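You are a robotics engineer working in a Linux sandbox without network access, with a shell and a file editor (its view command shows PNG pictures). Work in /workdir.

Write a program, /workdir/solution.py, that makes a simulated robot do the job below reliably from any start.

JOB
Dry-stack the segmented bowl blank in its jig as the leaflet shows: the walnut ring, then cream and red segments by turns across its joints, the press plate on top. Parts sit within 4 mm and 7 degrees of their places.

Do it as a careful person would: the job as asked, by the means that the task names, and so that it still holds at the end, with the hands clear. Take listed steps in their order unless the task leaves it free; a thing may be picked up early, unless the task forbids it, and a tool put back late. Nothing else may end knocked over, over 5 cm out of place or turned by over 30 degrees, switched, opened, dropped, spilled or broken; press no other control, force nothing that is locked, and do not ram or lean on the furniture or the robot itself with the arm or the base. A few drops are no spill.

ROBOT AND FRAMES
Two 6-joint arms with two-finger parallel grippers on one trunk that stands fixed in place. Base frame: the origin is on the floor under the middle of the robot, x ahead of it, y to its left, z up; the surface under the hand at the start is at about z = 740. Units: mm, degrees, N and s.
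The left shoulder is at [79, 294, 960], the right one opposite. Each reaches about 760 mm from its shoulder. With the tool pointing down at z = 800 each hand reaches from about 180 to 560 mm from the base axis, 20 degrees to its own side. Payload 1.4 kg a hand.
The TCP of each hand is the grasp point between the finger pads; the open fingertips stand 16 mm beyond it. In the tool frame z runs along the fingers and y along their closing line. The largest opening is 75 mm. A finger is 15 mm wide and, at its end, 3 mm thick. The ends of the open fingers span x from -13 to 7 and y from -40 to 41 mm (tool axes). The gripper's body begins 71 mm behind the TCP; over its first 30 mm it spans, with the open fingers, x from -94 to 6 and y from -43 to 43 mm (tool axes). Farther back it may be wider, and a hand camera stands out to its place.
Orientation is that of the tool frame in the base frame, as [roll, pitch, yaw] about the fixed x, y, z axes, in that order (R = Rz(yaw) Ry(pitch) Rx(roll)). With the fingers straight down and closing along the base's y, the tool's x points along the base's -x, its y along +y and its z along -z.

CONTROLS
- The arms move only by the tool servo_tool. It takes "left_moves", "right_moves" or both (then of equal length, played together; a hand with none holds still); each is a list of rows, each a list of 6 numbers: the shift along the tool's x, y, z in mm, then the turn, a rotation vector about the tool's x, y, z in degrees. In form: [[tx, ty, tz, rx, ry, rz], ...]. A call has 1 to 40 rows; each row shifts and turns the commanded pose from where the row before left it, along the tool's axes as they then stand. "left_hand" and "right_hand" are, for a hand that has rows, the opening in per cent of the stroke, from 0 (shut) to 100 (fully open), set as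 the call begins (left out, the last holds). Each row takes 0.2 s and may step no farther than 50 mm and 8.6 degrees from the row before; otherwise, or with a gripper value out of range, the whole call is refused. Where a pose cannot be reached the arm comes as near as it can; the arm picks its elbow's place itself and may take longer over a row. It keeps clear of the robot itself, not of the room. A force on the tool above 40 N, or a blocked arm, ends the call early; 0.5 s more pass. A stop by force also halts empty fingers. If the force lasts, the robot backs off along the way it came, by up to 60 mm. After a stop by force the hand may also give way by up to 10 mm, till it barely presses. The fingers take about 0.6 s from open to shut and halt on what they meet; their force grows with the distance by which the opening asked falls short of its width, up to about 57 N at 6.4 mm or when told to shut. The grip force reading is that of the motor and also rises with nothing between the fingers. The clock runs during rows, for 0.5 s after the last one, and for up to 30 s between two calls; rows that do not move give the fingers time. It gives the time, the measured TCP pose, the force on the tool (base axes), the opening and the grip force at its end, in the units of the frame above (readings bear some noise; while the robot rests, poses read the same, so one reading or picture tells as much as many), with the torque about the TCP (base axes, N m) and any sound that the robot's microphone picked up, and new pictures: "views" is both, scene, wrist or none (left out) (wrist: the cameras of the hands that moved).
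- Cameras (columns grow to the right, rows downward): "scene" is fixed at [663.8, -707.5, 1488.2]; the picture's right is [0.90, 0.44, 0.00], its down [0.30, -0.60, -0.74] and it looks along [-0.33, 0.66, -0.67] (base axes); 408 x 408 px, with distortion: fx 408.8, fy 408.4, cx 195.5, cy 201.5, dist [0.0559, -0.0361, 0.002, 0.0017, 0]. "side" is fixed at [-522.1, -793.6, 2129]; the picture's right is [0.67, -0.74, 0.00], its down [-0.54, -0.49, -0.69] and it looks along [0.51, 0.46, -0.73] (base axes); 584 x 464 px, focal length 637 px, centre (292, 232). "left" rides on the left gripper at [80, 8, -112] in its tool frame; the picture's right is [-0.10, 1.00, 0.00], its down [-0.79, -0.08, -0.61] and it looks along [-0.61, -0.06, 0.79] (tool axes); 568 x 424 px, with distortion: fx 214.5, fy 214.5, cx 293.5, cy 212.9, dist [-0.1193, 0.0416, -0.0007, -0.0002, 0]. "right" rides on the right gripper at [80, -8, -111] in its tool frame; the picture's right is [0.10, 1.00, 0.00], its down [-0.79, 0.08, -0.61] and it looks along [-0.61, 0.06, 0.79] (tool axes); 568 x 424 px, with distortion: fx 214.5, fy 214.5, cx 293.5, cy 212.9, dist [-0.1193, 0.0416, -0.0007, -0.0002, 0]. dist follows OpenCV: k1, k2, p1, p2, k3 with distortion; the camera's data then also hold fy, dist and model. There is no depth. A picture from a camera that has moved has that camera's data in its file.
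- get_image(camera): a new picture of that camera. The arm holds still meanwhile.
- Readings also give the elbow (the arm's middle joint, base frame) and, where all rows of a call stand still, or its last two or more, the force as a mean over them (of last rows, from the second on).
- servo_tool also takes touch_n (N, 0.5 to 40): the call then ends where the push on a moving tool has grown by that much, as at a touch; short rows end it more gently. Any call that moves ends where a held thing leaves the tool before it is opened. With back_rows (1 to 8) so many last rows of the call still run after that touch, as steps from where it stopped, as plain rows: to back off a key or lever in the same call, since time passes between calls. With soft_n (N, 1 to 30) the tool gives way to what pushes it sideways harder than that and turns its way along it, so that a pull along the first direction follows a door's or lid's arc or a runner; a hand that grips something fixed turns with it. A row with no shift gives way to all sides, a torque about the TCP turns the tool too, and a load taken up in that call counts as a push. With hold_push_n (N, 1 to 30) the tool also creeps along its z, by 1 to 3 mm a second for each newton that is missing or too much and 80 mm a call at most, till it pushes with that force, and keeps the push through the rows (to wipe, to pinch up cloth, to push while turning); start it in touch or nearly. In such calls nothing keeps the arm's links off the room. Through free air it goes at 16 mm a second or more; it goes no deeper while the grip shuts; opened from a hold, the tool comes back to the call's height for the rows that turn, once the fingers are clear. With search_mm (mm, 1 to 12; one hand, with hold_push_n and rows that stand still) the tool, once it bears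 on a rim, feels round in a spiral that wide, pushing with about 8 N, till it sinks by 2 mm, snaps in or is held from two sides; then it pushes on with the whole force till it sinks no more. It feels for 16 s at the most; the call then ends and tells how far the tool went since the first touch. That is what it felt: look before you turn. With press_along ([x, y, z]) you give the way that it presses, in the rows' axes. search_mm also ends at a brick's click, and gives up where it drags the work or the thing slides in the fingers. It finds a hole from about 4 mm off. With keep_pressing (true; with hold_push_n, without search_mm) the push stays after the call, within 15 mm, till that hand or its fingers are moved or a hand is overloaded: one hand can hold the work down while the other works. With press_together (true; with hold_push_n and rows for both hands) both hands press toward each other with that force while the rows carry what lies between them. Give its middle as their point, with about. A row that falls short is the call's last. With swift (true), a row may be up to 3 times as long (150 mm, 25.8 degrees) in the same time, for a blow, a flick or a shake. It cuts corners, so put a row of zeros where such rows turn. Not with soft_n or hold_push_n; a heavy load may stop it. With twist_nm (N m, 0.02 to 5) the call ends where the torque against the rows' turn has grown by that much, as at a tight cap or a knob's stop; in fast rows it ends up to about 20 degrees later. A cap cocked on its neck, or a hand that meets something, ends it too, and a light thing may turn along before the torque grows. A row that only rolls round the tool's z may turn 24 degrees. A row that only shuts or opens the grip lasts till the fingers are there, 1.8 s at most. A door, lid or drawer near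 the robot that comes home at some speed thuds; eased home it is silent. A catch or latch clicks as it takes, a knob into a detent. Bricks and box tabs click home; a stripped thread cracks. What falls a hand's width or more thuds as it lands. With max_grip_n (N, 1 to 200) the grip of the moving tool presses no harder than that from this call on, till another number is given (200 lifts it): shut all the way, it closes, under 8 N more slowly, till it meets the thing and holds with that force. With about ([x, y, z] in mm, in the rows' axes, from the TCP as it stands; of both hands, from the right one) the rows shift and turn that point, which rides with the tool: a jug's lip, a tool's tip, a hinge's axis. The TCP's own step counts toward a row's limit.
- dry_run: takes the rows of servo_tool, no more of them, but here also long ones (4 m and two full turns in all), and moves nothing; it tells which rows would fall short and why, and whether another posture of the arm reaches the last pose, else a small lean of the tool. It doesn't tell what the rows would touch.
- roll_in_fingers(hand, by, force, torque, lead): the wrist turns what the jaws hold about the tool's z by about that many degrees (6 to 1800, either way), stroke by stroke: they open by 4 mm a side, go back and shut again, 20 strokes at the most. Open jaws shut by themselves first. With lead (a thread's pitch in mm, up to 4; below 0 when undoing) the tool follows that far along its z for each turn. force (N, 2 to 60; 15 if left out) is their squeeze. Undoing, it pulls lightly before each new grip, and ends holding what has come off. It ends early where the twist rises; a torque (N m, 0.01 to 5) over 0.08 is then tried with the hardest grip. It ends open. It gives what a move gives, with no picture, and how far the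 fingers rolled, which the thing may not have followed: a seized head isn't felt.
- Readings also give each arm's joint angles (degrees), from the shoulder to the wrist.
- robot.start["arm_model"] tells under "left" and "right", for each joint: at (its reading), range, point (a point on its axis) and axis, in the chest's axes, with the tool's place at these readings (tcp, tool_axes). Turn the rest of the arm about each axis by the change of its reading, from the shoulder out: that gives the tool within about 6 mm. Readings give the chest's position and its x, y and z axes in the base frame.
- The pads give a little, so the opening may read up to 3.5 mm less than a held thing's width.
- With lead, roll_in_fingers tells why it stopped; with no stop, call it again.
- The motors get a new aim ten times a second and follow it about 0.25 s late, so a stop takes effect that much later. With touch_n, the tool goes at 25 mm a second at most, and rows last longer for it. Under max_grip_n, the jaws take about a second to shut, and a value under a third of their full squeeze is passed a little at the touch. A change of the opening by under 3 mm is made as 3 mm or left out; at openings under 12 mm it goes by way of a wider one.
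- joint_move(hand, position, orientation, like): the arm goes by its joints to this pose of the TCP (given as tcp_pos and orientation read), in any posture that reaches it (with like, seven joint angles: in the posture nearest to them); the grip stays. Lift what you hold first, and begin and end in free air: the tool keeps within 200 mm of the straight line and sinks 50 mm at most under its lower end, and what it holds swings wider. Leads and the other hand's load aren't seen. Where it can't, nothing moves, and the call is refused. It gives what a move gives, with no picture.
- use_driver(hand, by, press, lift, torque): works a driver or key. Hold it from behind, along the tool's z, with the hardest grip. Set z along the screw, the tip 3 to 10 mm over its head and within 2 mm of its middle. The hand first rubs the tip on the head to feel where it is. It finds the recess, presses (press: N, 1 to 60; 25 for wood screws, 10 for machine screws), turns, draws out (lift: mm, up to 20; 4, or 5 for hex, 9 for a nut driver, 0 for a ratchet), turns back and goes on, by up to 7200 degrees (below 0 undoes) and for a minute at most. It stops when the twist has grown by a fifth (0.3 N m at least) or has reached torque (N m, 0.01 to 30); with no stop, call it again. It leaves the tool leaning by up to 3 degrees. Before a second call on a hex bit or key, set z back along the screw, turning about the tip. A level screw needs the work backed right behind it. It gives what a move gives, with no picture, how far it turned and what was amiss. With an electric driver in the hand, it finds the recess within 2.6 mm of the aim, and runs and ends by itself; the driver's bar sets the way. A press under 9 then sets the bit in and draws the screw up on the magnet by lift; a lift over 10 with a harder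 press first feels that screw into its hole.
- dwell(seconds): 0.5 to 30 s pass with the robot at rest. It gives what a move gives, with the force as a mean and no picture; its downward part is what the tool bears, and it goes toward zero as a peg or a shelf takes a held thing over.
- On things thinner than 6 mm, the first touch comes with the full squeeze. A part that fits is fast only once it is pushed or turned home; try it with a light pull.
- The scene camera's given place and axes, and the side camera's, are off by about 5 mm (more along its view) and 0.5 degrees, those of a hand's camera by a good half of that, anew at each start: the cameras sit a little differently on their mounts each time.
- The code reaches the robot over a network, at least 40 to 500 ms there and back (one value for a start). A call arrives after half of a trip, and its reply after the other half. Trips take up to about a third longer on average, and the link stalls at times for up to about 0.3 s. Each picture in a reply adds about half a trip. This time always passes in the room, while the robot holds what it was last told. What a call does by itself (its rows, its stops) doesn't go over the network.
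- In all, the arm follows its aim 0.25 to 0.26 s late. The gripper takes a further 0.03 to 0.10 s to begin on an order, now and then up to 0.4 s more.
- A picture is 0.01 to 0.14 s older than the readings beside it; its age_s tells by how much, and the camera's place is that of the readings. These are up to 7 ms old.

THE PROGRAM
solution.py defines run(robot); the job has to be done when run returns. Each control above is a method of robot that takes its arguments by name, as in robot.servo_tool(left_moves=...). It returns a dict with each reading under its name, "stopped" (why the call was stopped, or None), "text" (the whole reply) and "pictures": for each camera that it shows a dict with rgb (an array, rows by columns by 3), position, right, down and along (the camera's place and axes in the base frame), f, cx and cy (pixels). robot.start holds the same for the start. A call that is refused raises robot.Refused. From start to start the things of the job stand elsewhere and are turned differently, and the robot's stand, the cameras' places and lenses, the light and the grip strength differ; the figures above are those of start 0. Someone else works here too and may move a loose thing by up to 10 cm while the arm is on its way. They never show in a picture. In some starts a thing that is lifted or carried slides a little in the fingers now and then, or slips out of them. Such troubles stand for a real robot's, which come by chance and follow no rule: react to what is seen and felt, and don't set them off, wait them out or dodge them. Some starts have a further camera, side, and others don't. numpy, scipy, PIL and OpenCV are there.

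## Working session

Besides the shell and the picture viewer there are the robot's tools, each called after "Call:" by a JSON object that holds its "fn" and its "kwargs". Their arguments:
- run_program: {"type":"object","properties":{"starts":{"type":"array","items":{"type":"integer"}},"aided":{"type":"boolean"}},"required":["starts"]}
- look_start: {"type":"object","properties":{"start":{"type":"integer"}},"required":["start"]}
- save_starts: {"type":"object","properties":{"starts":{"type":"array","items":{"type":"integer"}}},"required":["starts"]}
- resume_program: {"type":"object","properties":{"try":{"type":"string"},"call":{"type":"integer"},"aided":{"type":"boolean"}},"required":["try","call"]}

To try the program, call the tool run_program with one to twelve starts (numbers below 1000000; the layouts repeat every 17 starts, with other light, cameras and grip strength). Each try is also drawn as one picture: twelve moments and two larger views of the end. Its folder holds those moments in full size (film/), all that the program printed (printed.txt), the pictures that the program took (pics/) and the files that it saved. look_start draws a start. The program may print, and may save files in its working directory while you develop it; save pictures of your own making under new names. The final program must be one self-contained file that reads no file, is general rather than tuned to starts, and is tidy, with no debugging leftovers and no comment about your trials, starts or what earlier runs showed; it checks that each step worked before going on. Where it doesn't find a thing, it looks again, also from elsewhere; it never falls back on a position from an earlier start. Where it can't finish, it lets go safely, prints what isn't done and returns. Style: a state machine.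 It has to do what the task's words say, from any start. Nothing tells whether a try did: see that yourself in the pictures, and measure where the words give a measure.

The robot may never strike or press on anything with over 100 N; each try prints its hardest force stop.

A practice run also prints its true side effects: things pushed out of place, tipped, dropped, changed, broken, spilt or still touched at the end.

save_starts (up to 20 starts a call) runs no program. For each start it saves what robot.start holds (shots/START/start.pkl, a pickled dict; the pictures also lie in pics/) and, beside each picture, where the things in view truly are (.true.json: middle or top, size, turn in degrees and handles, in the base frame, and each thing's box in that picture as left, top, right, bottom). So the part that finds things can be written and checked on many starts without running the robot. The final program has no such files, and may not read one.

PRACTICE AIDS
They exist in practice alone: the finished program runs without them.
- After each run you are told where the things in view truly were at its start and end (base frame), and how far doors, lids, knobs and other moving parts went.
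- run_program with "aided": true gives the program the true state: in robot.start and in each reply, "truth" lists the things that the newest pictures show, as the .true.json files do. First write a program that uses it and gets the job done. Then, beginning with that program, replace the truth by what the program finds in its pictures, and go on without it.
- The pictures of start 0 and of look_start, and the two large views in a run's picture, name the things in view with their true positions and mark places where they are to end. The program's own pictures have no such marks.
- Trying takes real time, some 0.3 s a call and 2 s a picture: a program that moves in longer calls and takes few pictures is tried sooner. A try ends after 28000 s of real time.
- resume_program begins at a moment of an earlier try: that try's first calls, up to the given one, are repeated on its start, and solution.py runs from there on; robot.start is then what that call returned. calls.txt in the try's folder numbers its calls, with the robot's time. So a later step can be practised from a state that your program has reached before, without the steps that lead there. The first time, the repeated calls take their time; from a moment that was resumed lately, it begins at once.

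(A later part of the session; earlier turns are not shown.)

```bash
cd /workdir && cat src/00_geometry.py src/20_vision.py
```

```text
"""Dry-stacks the segmented bowl blank in its jig.

The hand cameras find the parts by fitting their known shapes to the edges in
the pictures. Views of the jig calibrate the arms first. Every grip and every
placing is steered by a picture from close by and checked by another.
Lengths are in mm and angles in degrees; poses are 4 x 4 matrices.
"""
import functools
import itertools

import cv2
import numpy as np
from scipy.optimize import least_squares, linear_sum_assignment
from scipy.spatial import ConvexHull
from scipy.spatial.transform import Rotation

X, Y, Z = np.eye(3)


# ------------------------------------------------------------------- poses

def unit(v):
    return v / (np.linalg.norm(v, axis=-1, keepdims=True) + 1e-12)


def turn(rotation_vector):
    pose = np.eye(4)
    pose[:3, :3] = cv2.Rodrigues(np.radians(np.asarray(rotation_vector, float)))[0]
    return pose


def shift(vector):
    pose = np.eye(4)
    pose[:3, 3] = vector
    return pose


def inverse(pose):
    result = np.eye(4)
    result[:3, :3] = pose[:3, :3].T
    result[:3, 3] = -pose[:3, 3] @ pose[:3, :3]
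    return result


def carry(pose, points):
    """Points given in a pose's frame, in the outer frame; for an array of poses, once for each."""
    if pose.ndim > 2:
        return points @ np.swapaxes(pose[..., :3, :3], -1, -2) + pose[..., None, :3, 3]
    return points @ pose[:3, :3].T + pose[:3, 3]


def moved(pose, step):
    """The pose shifted by step[:3] and turned by step[3:] about its own origin."""
    result = turn(step[3:]) @ pose
    result[:3, 3] = pose[:3, 3] + step[:3]
    return result


def step_between(start, end):
    rotation = Rotation.from_matrix(end[:3, :3] @ start[:3, :3].T)
    return np.r_[end[:3, 3] - start[:3, 3], rotation.as_rotvec(degrees=True)]


def heading(vector):
    return np.degrees(np.arctan2(vector[1], vector[0]))


def direction(angle):
    return np.array([np.cos(np.radians(angle)), np.sin(np.radians(angle)), 0.0])


def angle_between(a, b):
    return np.degrees(np.arccos(np.clip(unit(a) @ unit(b), -1, 1)))


def spread(*deviations):
    return np.diag(np.square(deviations, dtype=float))


# -------------------------------------------------------------- kinematics

FINGERS_DOWN = turn(180 * Y)
WRIST = np.array([-44.0, 0.0, -166.3])
UPPER_ARM, FOREARM, ELBOW_SET, WRIST_LINK = 264.0, 245.0, 60.0, 74.0


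def arm_base(side):
    return np.array([60.0, 300.0 * side, 960.0])


def hand_pose(position, yaw, lean=0.0, roll=0.0):
    """Fingers down, leant about the level line across `yaw`, then rolled about themselves."""
    return shift(position) @ turn(yaw * Z) @ turn(lean * Y) @ turn(roll * Z) @ FINGERS_DOWN


def about(axis, angles):
    """The rotation matrices for an array of angles about one axis."""
    cross, angles = np.cross(np.eye(3), axis), np.radians(angles)[..., None, None]
    return np.eye(3) + np.sin(angles) * cross + (1 - np.cos(angles)) * (cross @ cross)


def forward(side, joints):
    """The tool's pose for six joint angles, or for an array of such; side is 1 (left) or -1 (right)."""
    q = np.moveaxis(joints, -1, 0)
    angles = np.radians(np.stack([q[1], q[1] + q[2], q[1] + q[2] - 90, q[1] + q[2] + q[3]], -1))
    links = np.array([UPPER_ARM, FOREARM, ELBOW_SET, WRIST_LINK])
    swivel = about(Z, -side * q[0])
    axes = (swivel @ about(Y, q[1] + q[2] + q[3] - 180) @ about(X, side * (q[4] - 90))
            @ about(Z, side * q[5]) @ FINGERS_DOWN[:3, :3])
    out, up = 20 + np.sin(angles) @ links, np.cos(angles) @ links
    poses = np.tile(np.eye(4), q[0].shape + (1, 1))
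    poses[..., :3, :3] = axes
    poses[..., :3, 3] = arm_base(side) + out[..., None] * swivel[..., 0] + up[..., None] * Z - axes @ WRIST
    return poses


def backward(side, poses):
    """The joint angles for a pose or an array of poses; the elbow is straight where out of reach."""
    wrist = poses[..., :3, 3] + poses[..., :3, :3] @ WRIST - arm_base(side)
    azimuth = np.arctan2(wrist[..., 1], wrist[..., 0])
    cos, sin = np.cos(azimuth)[..., None], np.sin(azimuth)[..., None]
    axes = poses[..., :3, :3] @ FINGERS_DOWN[:3, :3]
    outward = cos * axes[..., 0, :] + sin * axes[..., 1, :]
    across = cos * axes[..., 1, :] - sin * axes[..., 0, :]
    pitch = np.arctan2(outward[..., 2], axes[..., 2, 2])
    roll = -np.arcsin(np.clip(across[..., 2], -1, 1))
    yaw = np.arctan2(across[..., 0], across[..., 1])
    out = np.hypot(wrist[..., 0], wrist[..., 1]) + WRIST_LINK * np.sin(pitch) - 20
    up = wrist[..., 2] + WRIST_LINK * np.cos(pitch)
    lower = np.hypot(FOREARM, ELBOW_SET)
    bend = np.arccos(np.clip((out ** 2 + up ** 2 - UPPER_ARM ** 2 - lower ** 2)
                             / (2 * UPPER_ARM * lower), -1, 1))
    shoulder = np.arctan2(out, up) - np.arctan2(lower * np.sin(bend), UPPER_ARM + lower * np.cos(bend))
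    elbow = bend + np.arctan2(ELBOW_SET, FOREARM)
    return np.degrees(np.stack([-side * azimuth, shoulder, elbow, pitch + np.pi - shoulder - elbow,
                                np.pi / 2 + side * roll, side * yaw], -1))


# ---------------------------------------------------------------- pictures

WORKPLACE = np.array([[130.0, -560.0], [720.0, 700.0]])
CELL = 3.0
GRID = np.dstack(np.meshgrid(*(np.arange(low, high, CELL) for low, high in WORKPLACE.T), indexing='ij'))
FAINT_EDGE = 0.07
JOINT = 2.0  # between like parts that lie nearer than this, no edge need show


def ramp(value, start, end):
    return np.clip((value - start) / (end - start), 0, 1)


def disc(radius):
    return cv2.getStructuringElement(cv2.MORPH_ELLIPSE, (2 * radius + 1,) * 2)


class Lens:
    def __init__(self, picture):
        self.focal = np.array([picture['f'], picture.get('fy', picture['f'])])
        self.centre = np.array([picture['cx'], picture['cy']])
        self.distortion = np.array(picture.get('dist', np.zeros(5)), float)
        self.height, self.width = picture['rgb'].shape[:2]
        pixels = np.dstack(np.meshgrid(np.arange(self.width), np.arange(self.height)))
        flat = (pixels - self.centre) / self.focal
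        for _ in range(30):
            flat += 0.6 * (pixels - self.pixels(np.dstack([flat, np.ones(flat.shape[:2])]))) / self.focal
        self.rays = np.dstack([flat, np.ones(flat.shape[:2])])

    def pixels(self, points):
        """Where points, given in the camera's frame, show."""
        x, y = np.moveaxis(points[..., :2] / np.maximum(points[..., 2:], 1e-3), -1, 0).clip(-3, 3)
        k1, k2, p1, p2, k3 = self.distortion
        r = x * x + y * y
        gain = 1 + r * (k1 + r * (k2 + r * k3))
        return self.centre + self.focal * np.stack([x * gain + 2 * p1 * x * y + p2 * (r + 2 * x * x),
                                                    y * gain + p1 * (r + 2 * y * y) + 2 * p2 * x * y], -1)


def sample(image, pixels):
    """The image's values at fractional pixel places."""
    flat = pixels.reshape(len(pixels), -1, 2).astype(np.float32)
    values = cv2.remap(image, flat, None, cv2.INTER_LINEAR, borderMode=cv2.BORDER_REPLICATE)
    return values.reshape(pixels.shape[:-1] + image.shape[2:])


class View:
    """A hand camera's picture, with the camera's place and how well each pixel matches each tint."""

    def __init__(self, rgb, lens, tool, mount, opening, table):
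        self.lens, self.tool, self.table = lens, tool, table
        self.pose = tool @ mount
        self.eye = self.pose[:3, 3]
        self.image = np.log(rgb.astype(np.float32) + 12)
        hand = np.zeros(rgb.shape[:2], np.uint8)
        for solid in finger_solids(opening) + PALM:
            outline = lens.pixels(carry(inverse(mount), solid)).clip(-2000, 2000)
            cv2.fillConvexPoly(hand, cv2.convexHull(outline.round().astype(np.int32)), 1)
        self.unobstructed = cv2.dilate(hand, disc(3)) == 0
        self.unobstructed[:3] = self.unobstructed[-3:] = False
        self.unobstructed[:, :3] = self.unobstructed[:, -3:] = False
        self.rays = (lens.rays @ self.pose[:3, :3].T).astype(np.float32)
        x, y = np.moveaxis(self.level(BEAM[1, 2]), -1, 0)
        self.unobstructed &= (x > BEAM[1, 0] + 2) | (np.abs(y) > BEAM[1, 1] + 2)
        ground = self.level(table)
        self.workplace = self.unobstructed & np.all((ground > WORKPLACE[0]) & (ground < WORKPLACE[1]), -1)
        self.tints = self.classify()

    def level(self, height):
        """Where each pixel's ray comes down to this height."""
        drop = max(self.eye[2] - height, 0)
        return self.eye[:2] + self.rays[..., :2] * (drop / np.maximum(-self.rays[..., 2:], 1e-3))

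    def classify(self):
        """Colours are taken relative to the table's wood, which cancels light and colour cast."""
        r, g, b = cv2.split(cv2.GaussianBlur(self.image, (0, 0), 0.7))
        redness, yellowness, light = r - g, g - b, g
        wood = self.workplace & (r - b > 0.3) & (r - b < 1.0) & (redness < 0.4) & (redness > 0.05) & (light > 4.3)
        if wood.sum() < 200:
            wood = self.unobstructed
        redness, yellowness, light = (channel - np.median(channel[wood]) for channel in (redness, yellowness, light))
        hue = redness + yellowness
        print_strokes = cv2.morphologyEx(light, cv2.MORPH_BLACKHAT, disc(4))
        return {
            'fence': ramp(redness, 0.08, 0.2) * ramp(yellowness, 0.02, 0.15) * ramp(light, -1.0, -0.7),
            'white': ramp(yellowness, -0.17, -0.23) * ramp(light, 0.0, 0.2),
            'tray': ramp(redness, -0.12, -0.18) * ramp(light, 0.2, 0.0) * ramp(light, -1.2, -0.9),
            'walnut': ramp(redness, -0.06, 0.0) * ramp(redness, 0.35, 0.25) * ramp(light, 0.2, 0.0) * np.maximum(
                ramp(redness - yellowness, 0.06, 0.13), ramp(light, -0.7, -1.0) * ramp(redness, 0.0, 0.06)),
            'red': ramp(redness, 0.25, 0.4) * ramp(redness - yellowness, 0.2, 0.4),
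            'cream': ramp(hue, -0.05, -0.11) * ramp(hue - 0.15 * light, -0.5, -0.4) * ramp(yellowness, -0.22, -0.17)
            * ramp(light, -1.0, -0.7) * ramp(print_strokes, 0.2, 0.1),
            'plate': ramp(light, -0.05, 0.3) * ramp(hue, -0.22, -0.14),
            'table': ramp(np.hypot(redness, yellowness), 0.09, 0.05) * ramp(np.abs(light), 0.6, 0.45),
            'plain': np.zeros_like(light),
        }

    def correct(self, change):
        """Takes the camera to have been elsewhere by this much."""
        self.tool, self.pose = change @ self.tool, change @ self.pose
        self.eye, self.rays = self.pose[:3, 3], self.rays @ change[:3, :3].T

    def project(self, points):
        return self.lens.pixels((points - self.eye) @ self.pose[:3, :3])

    def shows(self, pixels):
        column, row = np.moveaxis(pixels.round().astype(int), -1, 0)
        return self.unobstructed[row.clip(0, self.lens.height - 1), column.clip(0, self.lens.width - 1)]

    def shows_all(self, points):
        return ((points - self.eye) @ self.pose[:3, 2]).min() > 10 and self.shows(self.project(points)).all()

    def overhead(self, layer, height):
        """A layer of the picture as seen from above on a level plane, and where that is in view."""
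        points = np.dstack([GRID, np.full(GRID.shape[:2], height)])
        pixels = self.project(points)
        return sample(layer, pixels), self.shows(pixels) & (unit(points - self.eye) @ self.pose[:3, 2] > 0.4)

    @functools.lru_cache(maxsize=48)
    def smooth(self, name, blur):
        """A tint, or for 'edges' the tensor of the colour gradients, blurred."""
        if name != 'edges':
            return cv2.GaussianBlur(self.tints[name], (0, 0), blur)
        dx, dy = (cv2.Sobel(self.image, -1, *order, scale=1 / 8) for order in ((1, 0), (0, 1)))
        tensor = np.dstack([(dx * dx).sum(-1), (2 * dx * dy).sum(-1), (dy * dy).sum(-1)])
        return cv2.GaussianBlur(tensor / (tensor[..., :1] + tensor[..., 2:] + FAINT_EDGE ** 2), (0, 0), blur)


# ----------------------------------------------------------- shape fitting

class Outline:
    """The pieces of a shape's edges that a view shows, and how they move when its pose does."""

    def __init__(self, view, shape, pose, others):
        eye = carry(inverse(pose), view.eye)
        sight = eye - shape.points
        scale = view.lens.focal[0] / np.linalg.norm(sight, axis=1)
        facing = np.stack([(unit(sight) * n).sum(1) for n in (shape.normals, shape.others)])
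        breadth = facing * shape.spans * scale
        border = facing.min(0) <= 0
        chosen = np.flatnonzero(facing.max(0) > 0)
        points = carry(pose, shape.points[chosen])
        keep = view.shows(view.project(points))
        if len(shape.solids) > 1:
            keep &= ~shape.hides(shape.points[chosen], eye, -0.7)
        afloat = points + 2 * unit(view.eye - points)
        for other in others:
            back = inverse(other.pose)
            keep &= ~other.shape.hides(carry(back, afloat), carry(back, view.eye), 0.5)
            if other.shape is shape:
                keep &= other.distance(points) > JOINT
        chosen, points = chosen[keep], points[keep]
        self.count = len(chosen)
        self.border, self.tints = border[chosen], shape.tints[chosen]
        self.pixels = view.project(points)
        gradient = np.stack([view.project(points + 0.1 * axis) - self.pixels for axis in (X, Y, Z)], -1) / 0.1
        self.along = unit(np.einsum('nij,nj->ni', gradient, shape.tangents[chosen] @ pose[:3, :3].T))
        outward = np.einsum('nij,nj->ni', gradient, (shape.normals + shape.others)[chosen] @ pose[:3, :3].T)
        self.across = self.along[:, ::-1] * [-1, 1]
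        self.across *= np.where((self.across * outward).sum(1) < 0, -1, 1)[:, None]
        arms = np.radians(points - pose[:3, 3])
        self.motion = np.concatenate([gradient, np.cross(arms[:, None], gradient)], -1)
        narrow = np.where(border, breadth.max(0), breadth.min(0))[chosen]
        self.noise = 0.35 + np.where(narrow < 3, 0.6 * narrow, 0)

    def match(self, view, steps, blur):
        """For each trial step of the pose, how well edges and tints agree with the picture."""
        pixels = self.pixels[:, None] + steps @ self.motion.transpose(0, 2, 1)
        x, y = self.across.T
        tensor = sample(view.smooth('edges', blur), pixels)
        score = (tensor @ np.c_[x * x - 0.25, x * y, y * y - 0.25][..., None])[..., 0]
        gap = (1 + blur) * self.across[:, None]
        for tint in set(self.tints):
            these = (self.tints == tint) & self.border
            if these.any():
                layer = view.smooth(tint, blur)
                score[these] += sample(layer, (pixels - gap)[these]) - sample(layer, (pixels + gap)[these])
        return score.mean(0)

    def offsets(self, view, reach):
        """How far across each piece the best edge of the picture lies, and how clear it is."""
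        places = np.arange(-reach - 1.0, reach + 1.1, 0.25)
        pixels = (self.pixels[:, None, None] + places[:, None, None] * self.across[:, None, None]
                  + np.array([-1.5, -0.5, 0.5, 1.5])[:, None] * self.along[:, None, None])
        profile = sample(view.image, pixels).mean(2)
        profile = np.exp(profile / 2)
        strength = np.linalg.norm(profile[:, 6:] - profile[:, :-6], axis=-1) / profile.mean((1, 2))[:, None] / 0.75
        before, here, after = strength[:, :-2], strength[:, 1:-1], strength[:, 2:]
        places = places[4:-4]
        worth = (here >= before) * (here > after) * here / (here + 2 * FAINT_EDGE) * np.exp(-(places / reach) ** 2)
        best = (np.arange(self.count), worth.argmax(1))
        curve = np.minimum(before[best] - 2 * here[best] + after[best], -1e-6)
        offset = places[best[1]] + 0.125 * np.clip((before[best] - after[best]) / curve, -2, 2)
        return offset, ramp(here[best], 0.4 * FAINT_EDGE, 1.5 * FAINT_EDGE) * (worth[best] > 0)


class Fit:
    def __init__(self, pose, covariance, support=0.0, count=0, information=None):
        self.pose, self.covariance, self.information = pose, covariance, information
        self.support, self.count = support, count


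FEWEST_PIECES = 8
TRIALS = np.random.default_rng(0).standard_normal((500, 6))
TRIALS = np.vstack([np.zeros(6), TRIALS, -TRIALS])


def search(view, shape, prior, covariance, others=()):
    """A rough pose: the best of many drawn round the prior one, in ever narrower rounds."""
    pose, scatter, stiffness = prior, covariance, np.linalg.inv(covariance)
    for _ in range(6):
        outline = Outline(view, shape, pose, others)
        if outline.count < FEWEST_PIECES:
            break
        width = np.sqrt(np.einsum('nik,kl,nil->', outline.motion, scatter, outline.motion) / outline.count / 2)
        steps = TRIALS @ np.linalg.cholesky(scatter).T
        total = steps + step_between(prior, pose)
        score = (outline.match(view, steps, 3.0 if width > 6 else 1.6 if width > 2.5 else 0.8)
                 - 0.008 * np.sum(total @ stiffness * total, axis=1))
        best = steps[np.argsort(-score)[:30]]
        pose, scatter = moved(pose, best[:10].mean(0)), np.cov(best.T) + 0.05 * scatter
        if width < 1.5:
            break
    return pose


def refine(view, shape, pose, prior, covariance, others=()):
    """Draws the shape's edges onto the picture's and weighs that against the prior pose."""
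    stiffness = np.linalg.inv(covariance)
    for reach in (3.0, 2.5, 2.0, 1.5, 1.5):
        outline = Outline(view, shape, pose, others)
        if outline.count < FEWEST_PIECES:
            return Fit(prior, covariance, count=outline.count)
        offset, clearness = outline.offsets(view, reach)
        rows = np.einsum('ni,nik->nk', outline.across, outline.motion)
        pull, step = stiffness @ step_between(pose, prior), np.zeros(6)
        for _ in range(3):
            miss = offset - rows @ step
            weight = clearness / outline.noise ** 2 / (1 + (miss / (0.4 * reach)) ** 2) ** 2
            information = rows.T @ (rows * weight[:, None])
            step = np.linalg.solve(information + stiffness, rows.T @ (weight * offset) + pull)
        pose = moved(pose, step)
    support = np.mean(clearness * ramp(np.abs(miss) / outline.noise, 3.5, 1.5))
    return Fit(pose, np.linalg.inv(information + stiffness), support, outline.count, information)


def locate(view, shape, prior, covariance, others=()):
    return refine(view, shape, search(view, shape, prior, covariance, others), prior, covariance, others)
```

```bash
cd /workdir && cat src/60_job.py
```

```text
# ----------------------------------------------------------------- the job

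ALONG_PADS = np.array([1, 0, 1, 0, 1, 0])  # the shifts and the turn that shutting fingers leave as they are
HAIR = 1.8 * Z  # a segment is let go this far over its seat, where the soft arm would skid if it pressed
FAILED_RECKONINGS = ValueError, ArithmeticError, cv2.error  # where a picture shows too little to work with


def backed_off(tool, distance):
    """The tool drawn back as nearly upward as the part between its fingers allows."""
    return shift(distance * unit(Z - tool[2, 1] * tool[:3, 1])) @ tool


class Job:
    """The state machine. Each state is a method that returns the next one."""

    JIG_VIEWS = [(170, -100, 0), (145, -70, -20), (150, 0, -35), (200, 0, 0), (145, 70, -20), (170, 100, 0)]
    STACK_VIEWS = [(140, -80, -15), (140, 0, -30), (140, 80, -15)]
    TABLE_VIEWS = [(-20, 400, 0), (-30, 240, 6), (35, 250, 6), (20, 400, 0)]
    MOST_MISHAPS, MOST_MOVES, DRAWS_PER_STEP, PATIENCE = 20, 70, 3, 4

    def __init__(self, robot):
        self.arms = [Arm(robot, name) for name in ('left', 'right')]
        self.site = Site(self.arms)
        self.move = None
        self.hold = self.first_hold = None  # the held part's pose in the tool's frame: as last seen, as gripped
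        self.touched_down = False
        self.jig_drawn, self.draws = np.zeros(3), []
        self.step = next(iter(STEPS))
        self.calibrated = self.surveyed = False
        self.mishaps = self.moves = self.most_seated = self.idle_moves = 0

    def run(self):
        state = self.calibrate
        while state:
            try:
                state = state()
            except (Mishap, *FAILED_RECKONINGS) as mishap:
                print(f'{state.__name__}: {mishap}')
                self.mishaps += 1
                self.surveyed = False
                state = self.recover if self.mishaps < self.MOST_MISHAPS else self.finish

    # ---- states

    def calibrate(self):
        sightings = []
        for arm in self.arms:
            self.use(arm)
            arm.spread_fingers(STROKE)
            for height, roll, lean in self.JIG_VIEWS:
                view, fit = self.look_at_jig(height, roll * arm.side, lean)
                if fit.count > 90 and fit.support > 0.85:
                    sightings.append(Sighting(arm.calibration, arm.q, view, fit))
        if len(sightings) < len(self.JIG_VIEWS):
            raise Mishap('too few clear views of the jig')
        table = calibrate([arm.calibration for arm in self.arms], sightings)
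        for arm in self.arms:
            arm.table = table
        self.site.move_jig(sightings[-1].pose)
        self.calibrated = True
        return self.survey

    def survey(self):
        """Finds every part anew, from ever more sides till all are found."""
        site, views = self.site, []
        site.parts = [part for part in site.parts if site.on_jig(part)]
        for roll in (0, 75, -75):
            for arm in sorted(self.arms, key=lambda arm: arm is not self.arm):
                self.use(arm)
                arm.spread_fingers(STROKE)
                views.append(self.look_at_jig(150, roll, -10)[0])
                arm.spread_fingers(0)
                for yaw, reach, lean in self.TABLE_VIEWS:
                    point = arm_base(arm.side) + reach * direction(yaw * arm.side)
                    arm.travel(arm.vantage(point, 210, roll, lean))
                    views.append(arm.look())
            site.ground = Ground(views, self.arm.table)
            loose = site.find_loose(views)
            if len(site.parts) + sum(part.merit > 0.72 for part in loose) == sum(map(len, STEPS.values())):
                break
        site.parts += loose
        self.surveyed = True
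        return self.plan

    def plan(self):
        site = self.site
        if not self.surveyed:
            return self.survey
        if site.next_step() != self.step:
            return self.verify
        if self.step is None or self.moves == self.MOST_MOVES:
            return self.finish
        seated = len(site.progress()[0])
        if seated > self.most_seated:
            self.most_seated, self.idle_moves = seated, 0
        self.move = self.jig_move()
        if self.move:
            return self.draw_jig
        moves = possible_moves(site, whim=max(self.idle_moves - 1, 0))
        self.move = next((move for move in moves if np.isfinite(move.cost)), None)
        self.moves += 1
        self.idle_moves += 1
        if self.move is None:
            raise Mishap('no part that is needed next can be taken to its place')
        return self.approach

    def verify(self):
        """Looks the stack over from several sides."""
        site = self.site
        self.arm.spread_fingers(STROKE)
        views = [self.look_at_jig(height, roll * self.arm.side, lean)[0] for height, roll, lean in self.STACK_VIEWS]
        site.align(views)
        exposed = site.exposed()
        doubtful = [part for part in exposed if not site.find_again(views, part)]
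        for part in site.parts:
            if part.kind in LENGTHS and part not in exposed and site.in_a_place(part):
                site.gauge(views, part)
        site.find_seated(views)
        lost = [part.kind for part in doubtful if not self.look_for(part)]
        if lost:
            raise Mishap(f"gone from the stack: {', '.join(lost)}")
        self.step = site.next_step()
        return self.plan

    def draw_jig(self):
        """Slides the jig into the arms' reach by its pin, bearing part of its weight."""
        site, move = self.site, self.move
        self.draws.append(self.step)
        self.track_jig(self.hover())
        if site.jig.gap(move.origin[:3, 3]) > 10:
            raise Mishap('the jig has been moved')
        self.reach_for(site.jig.pose @ move.grip)
        self.arm.spread_fingers(0, rows=6)
        self.feel_hold()
        gained = self.arm.haul((move.goal() - site.jig.pose)[:3, 3] * (X + Y), JIG_LIFT)
        site.move_jig(shift(gained) @ site.jig.pose)
        self.jig_drawn += gained
        self.open_and_leave()
        return self.verify

    def approach(self):
        move, part = self.move, self.move.part
        view = self.hover()
        if self.site.on_jig(part):
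            self.track_jig(view)
        if not (self.site.find_again([view], part) or self.look_for(part)):
            raise Mishap(f'the {part.kind} part is not where it was')
        turned = np.linalg.norm(step_between(move.origin, part.pose)[3:])
        return self.grip if turned < 12 and self.can_hold(part.pose, move.grip) else self.plan

    def grip(self):
        move, arm = self.move, self.arm
        tool = move.part.pose @ move.grip
        self.reach_for(tool)
        arm.spread_fingers(0, rows=6)
        miss = step_between(np.eye(4), inverse(arm.pose) @ tool)
        self.hold = self.first_hold = moved(np.eye(4), miss * ALONG_PADS) @ inverse(move.grip)
        self.site.in_hand, self.touched_down = move.part, False
        self.feel_hold()
        arm.glide(backed_off(tool, 24), 7)
        return self.carry

    def carry(self):
        move, arm = self.move, self.arm
        arm.travel(self.tool_for(0 * Z), carry(self.hold, move.part.shape.corners))
        arm.anchor()
        self.feel_hold()
        if not move.in_jig:
            return self.set_aside
        view = arm.look()
        self.hold = self.first_hold = find_slide(view, move.part.shape, self.first_hold)
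        self.take_aim(view)
        swung = np.linalg.norm(step_between(inverse(move.grip), self.hold)[3:])
        if swung > 8 or not self.can_hold(move.goal(), inverse(self.hold), least_room=-1.5):
            raise Mishap('the part cannot be put in its place as it is held')
        return self.fit_plate if move.part.kind == 'plate' else self.fit_segment

    def fit_segment(self):
        """Goes down outside the ring, slides in between the neighbours over the fence, and sets down."""
        ledge = WAY_INTO_RING * Y + (FENCE_HEIGHT if self.move.part.kind == 'walnut' else 0) * Z
        above = (ledge + 4.5) * Z
        self.touch_down(ledge)
        self.bring(ledge * Y + above, 1.0)
        self.steer(ledge * Y + above, 0.9)
        self.bring(3 * Y + above, 0.9)
        self.arm.settle(self.tool_for(above), 0.7)
        self.lower(above)
        return self.release

    def fit_plate(self):
        above = (PIN_HEIGHT - 2 * THICKNESS + 3.5) * Z
        self.bring(above, 0.7)
        self.lower(above)
        return self.release

    def set_aside(self):
        self.bring(22 * Z, 2.0, 4.0)
        self.arm.glide(self.tool_for(-3 * Z), 4)
        return self.release

    def release(self):
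        self.move.part.pose = self.arm.pose @ self.hold
        self.hold = self.site.in_hand = None
        self.open_and_leave()
        return self.inspect

    def inspect(self):
        """Checks that the part lies where it was put and that the others in the jig still do."""
        site, arm, part = self.site, self.arm, self.move.part
        if not self.move.in_jig:
            arm.glide(arm.lifted(arm.pose))
            if not (site.find_again([arm.look()], part) or self.look_for(part)):
                raise Mishap(f'the {part.kind} part is not where it was put')
            return self.plan
        view, _ = self.look_at_jig(135, np.clip(arm.side * arm.q[5], -100, 100), 0)
        seen = {other: site.measure_near([view], other, site.others(other))
                for other in site.exposed() if site.shows(view, other)}
        if part not in seen or not all(found.merit > FAIR and site.in_a_place(found) for found in seen.values()):
            return self.verify
        for other, found in seen.items():
            other.pose = found.pose
        return self.plan

    def recover(self):
        """Takes a part that is still held to a free spot; otherwise frees the hand."""
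        arm, move = self.arm, self.move
        if self.hold is not None and self.feels_part():
            spots = Options.on_table(self.site, move.part, Grips([inverse(self.hold)], [0], move.width), move.origin)
            efforts = spots.efforts[:, self.arms.index(arm), 0]
            move.aim_at(spots, efforts.argmin() if np.isfinite(efforts).any() else -1)
            return self.carry
        if self.hold is not None:
            self.site.parts.remove(move.part)
            self.hold = self.site.in_hand = None
        if 5 < arm.opening < STROKE - 2 * FINGER_ROOM and arm.squeeze > 5:
            arm.spread_fingers(arm.opening + 2 * FINGER_ROOM)
        arm.glide(arm.lifted(backed_off(arm.pose, 15)), 7)
        return self.verify if self.calibrated else self.calibrate

    def finish(self):
        for step in (self.let_go, *(arm.park for arm in self.arms)):
            try:
                step()
            except Mishap as mishap:
                print(f'finish: {mishap}')
        empty = self.site.progress()[1] if self.site.jig else STEPS
        for kind, places in empty.items():
            print(f'not done: {len(places)} x {kind} not in place')
        if not empty:
            print('The blank is stacked and the press plate is on.')

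    # ---- steps that states share

    def use(self, arm):
        for other in self.arms:
            if other is not arm:
                other.park()
        self.arm = arm

    def look_at_jig(self, height, roll, lean):
        """A view of the jig and its fit; where the jig isn't seen, it is sought all over the table."""
        arm, site = self.arm, self.site
        poses = [arm.vantage(site.jig.position, height, roll, lean)] if site.jig else []
        poses += [arm.vantage(np.array([330, y, 0]), 250, side_roll) for side_roll in (0, 70) for y in (100, -50, 250)]
        for pose in poses:
            arm.travel(pose)
            view = arm.look()
            fit = site.track_jig(view) if self.calibrated else find_jig(view, site.jig and site.jig.pose)
            if fit:
                site.move_jig(fit.pose)
                return view, fit
        raise Mishap('the jig is not to be seen')

    def track_jig(self, view):
        if not self.site.track_jig(view):
            raise Mishap('the jig is not where it was')

    def look_for(self, part):
        """Looks for a part from straight above, from up to three sides, and forgets it if it isn't there."""
        merit = 0.0
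        for roll in (0, 80, -80):
            if merit < FAIR:
                view = self.arm.look_down_on(part.position, roll)
                if self.site.on_jig(part):
                    self.track_jig(view)
                merit = self.site.find_again([view], part, max(merit, DOUBTFUL)) or merit
        if not merit:
            self.site.parts.remove(part)
        return merit > 0

    def jig_move(self):
        """A move of the jig into the arms' reach: by no more than its leeway, unless the job is stuck."""
        site = self.site
        way = site.way_for_jig(self.jig_drawn, JIG_LEEWAY if self.idle_moves < self.PATIENCE else np.inf)
        if way is None or self.draws.count(self.step) == self.DRAWS_PER_STEP:
            return None
        grips, end = Grips.of(site.jig), shift(way) @ site.jig.pose
        move = Move(site.jig, Options.as_it_lies(site, site.jig, grips),
                    Options(site, grips, [end], [site.effort(end, grips, [])]))
        return move if np.isfinite(move.cost) else None

    def hover(self):
        """Takes the open hand to above the part that is to be moved, and looks."""
        move = self.move
        self.use(move.arm)
        move.arm.spread_fingers(move.width + 2 * FINGER_ROOM)
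        move.arm.travel(move.part.pose @ move.grip)
        move.arm.anchor()
        return move.arm.look()

    def reach_for(self, tool):
        """Brings the open fingers down round a part."""
        above = backed_off(tool, 26)
        self.arm.travel(tool)
        self.arm.glide(above)
        self.arm.settle(above, 2.0, 3.0)
        self.arm.glide(tool, 7)
        miss = step_between(self.arm.pose, tool)
        if miss[2] > -5:
            miss = self.arm.settle(tool, 1.8, 1.2)
        if np.linalg.norm(miss[:3]) > 4:
            raise Mishap('the fingers are blocked on their way to the part')

    def open_and_leave(self):
        self.arm.spread_fingers(self.move.width + 2 * FINGER_ROOM)
        self.arm.glide(backed_off(self.arm.pose, 28), 6)

    def let_go(self):
        """Lowers what is still held till it rests on something, and lets go."""
        if self.hold is not None and self.feels_part():
            down = (-4 * self.arm.pose[2, :3]).tolist() + [0.0] * 3
            try:
                self.arm.send([down] * 30, touch_n=6)
            except Mishap:
                pass
            self.arm.anchor()
            self.open_and_leave()

    def can_hold(self, pose, grip, least_room=0.0):
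        grips = Grips([grip], [0], self.move.width)
        effort = self.site.effort(pose, grips, self.site.others(self.move.part), least_room=least_room, leeway=3)
        return np.isfinite(effort[self.arms.index(self.arm), 0])

    def feels_part(self):
        return 4 < self.arm.opening < self.move.width + 6

    def feel_hold(self):
        if not self.feels_part():
            raise Mishap(f'the fingers do not hold the {self.move.part.kind} part')

    def take_aim(self, view):
        """Tells from the view where the jig is and, till a touch has told it better, how the part is held."""
        self.feel_hold()
        part = self.move.part
        others = [other for other in self.site.parts if other is not part and other.gap(view.tool[:3, 3]) < 80]
        fit = locate(view, part.shape, view.tool @ self.first_hold, hold_doubt(view.tool), others)
        if fit.support < 0.5 and fit.count >= FEWEST_PIECES:
            raise Mishap('the part lies askew in the fingers')
        if fit.support > 0.65 and not self.touched_down:
            self.hold = inverse(view.tool) @ fit.pose
        part.pose = view.tool @ self.hold
        self.track_jig(view)

    def touch_down(self, ledge):
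        """Rests the part on a ledge. Its height there tells how far it is from the camera, as no picture does."""
        for _ in range(3):
            self.bring(WAY_INTO_RING, 1.3, 3.5)
            self.arm.set_down(self.tool_for(ledge), 7.0, 2.0)
            view = self.arm.look()
            self.take_aim(view)
            held = view.tool @ self.hold
            miss, sight = (held - self.move.goal(ledge))[:3, 3], held[:3, 3] - view.eye
            if np.hypot(*miss[:2]) < 4.5 and abs(miss[2]) < 7:
                self.hold = inverse(view.tool) @ shift(-sight * miss[2] / sight[2]) @ held
                self.touched_down = True
                return
            self.arm.glide(shift(15 * Z) @ self.arm.pose, 4)
        raise Mishap('the part does not come to rest beside its place')

    def tool_for(self, offset):
        """The tool's pose that has the held part at this offset from its goal."""
        return self.move.goal(offset) @ inverse(self.hold)

    def bring(self, offset, level, height=2.0):
        tool = self.tool_for(offset)
        self.arm.glide(tool, 12 if np.linalg.norm((tool - self.arm.pose)[:3, 3]) > 20 else 4)
        miss = self.arm.settle(tool, level, height)
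        if np.hypot(*miss[:2]) > 4 or abs(miss[2]) > 2.5 * height:
            raise Mishap('the part is blocked on its way')

    def steer(self, offset, level):
        """Corrects the held part's place by pictures till it is within the tolerance."""
        for _ in range(3):
            self.take_aim(self.arm.look())
            miss = step_between(self.arm.pose, self.tool_for(offset))
            if np.linalg.norm(miss) > 5:
                self.bring(offset, level)
                continue
            if np.hypot(*miss[:2]) > 1.3 * level:
                self.arm.settle(self.tool_for(offset), level)
            if np.hypot(*miss[:2]) < 2.2 * level:
                return

    def lower(self, above):
        """Takes the part down to just over its seat, and aims anew if it is held up on the way."""
        for attempt in range(3):
            if attempt:
                self.bring(above, 0.7)
            if self.move.part.kind == 'plate':
                self.steer(above, 0.5)
                self.arm.glide(self.tool_for(-6 * Z), 3)
                self.arm.relax()
            else:
                self.steer(above, 0.9)
                if np.linalg.norm((self.tool_for(HAIR) - self.arm.pose)[:3, 3]) > 3.5:
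                    self.arm.glide(self.tool_for(HAIR), 3)
                self.arm.settle(self.tool_for(HAIR), 0.6, 1.4)
            self.feel_hold()
            miss = step_between(self.tool_for(0 * Z), self.arm.pose)
            if miss[2] < 4 + 0.5 * attempt and np.hypot(*miss[:2]) < 1.6 + 0.5 * attempt:
                return
        raise Mishap('the part does not go down into its place')


def run(robot):
    Job(robot).run()
```

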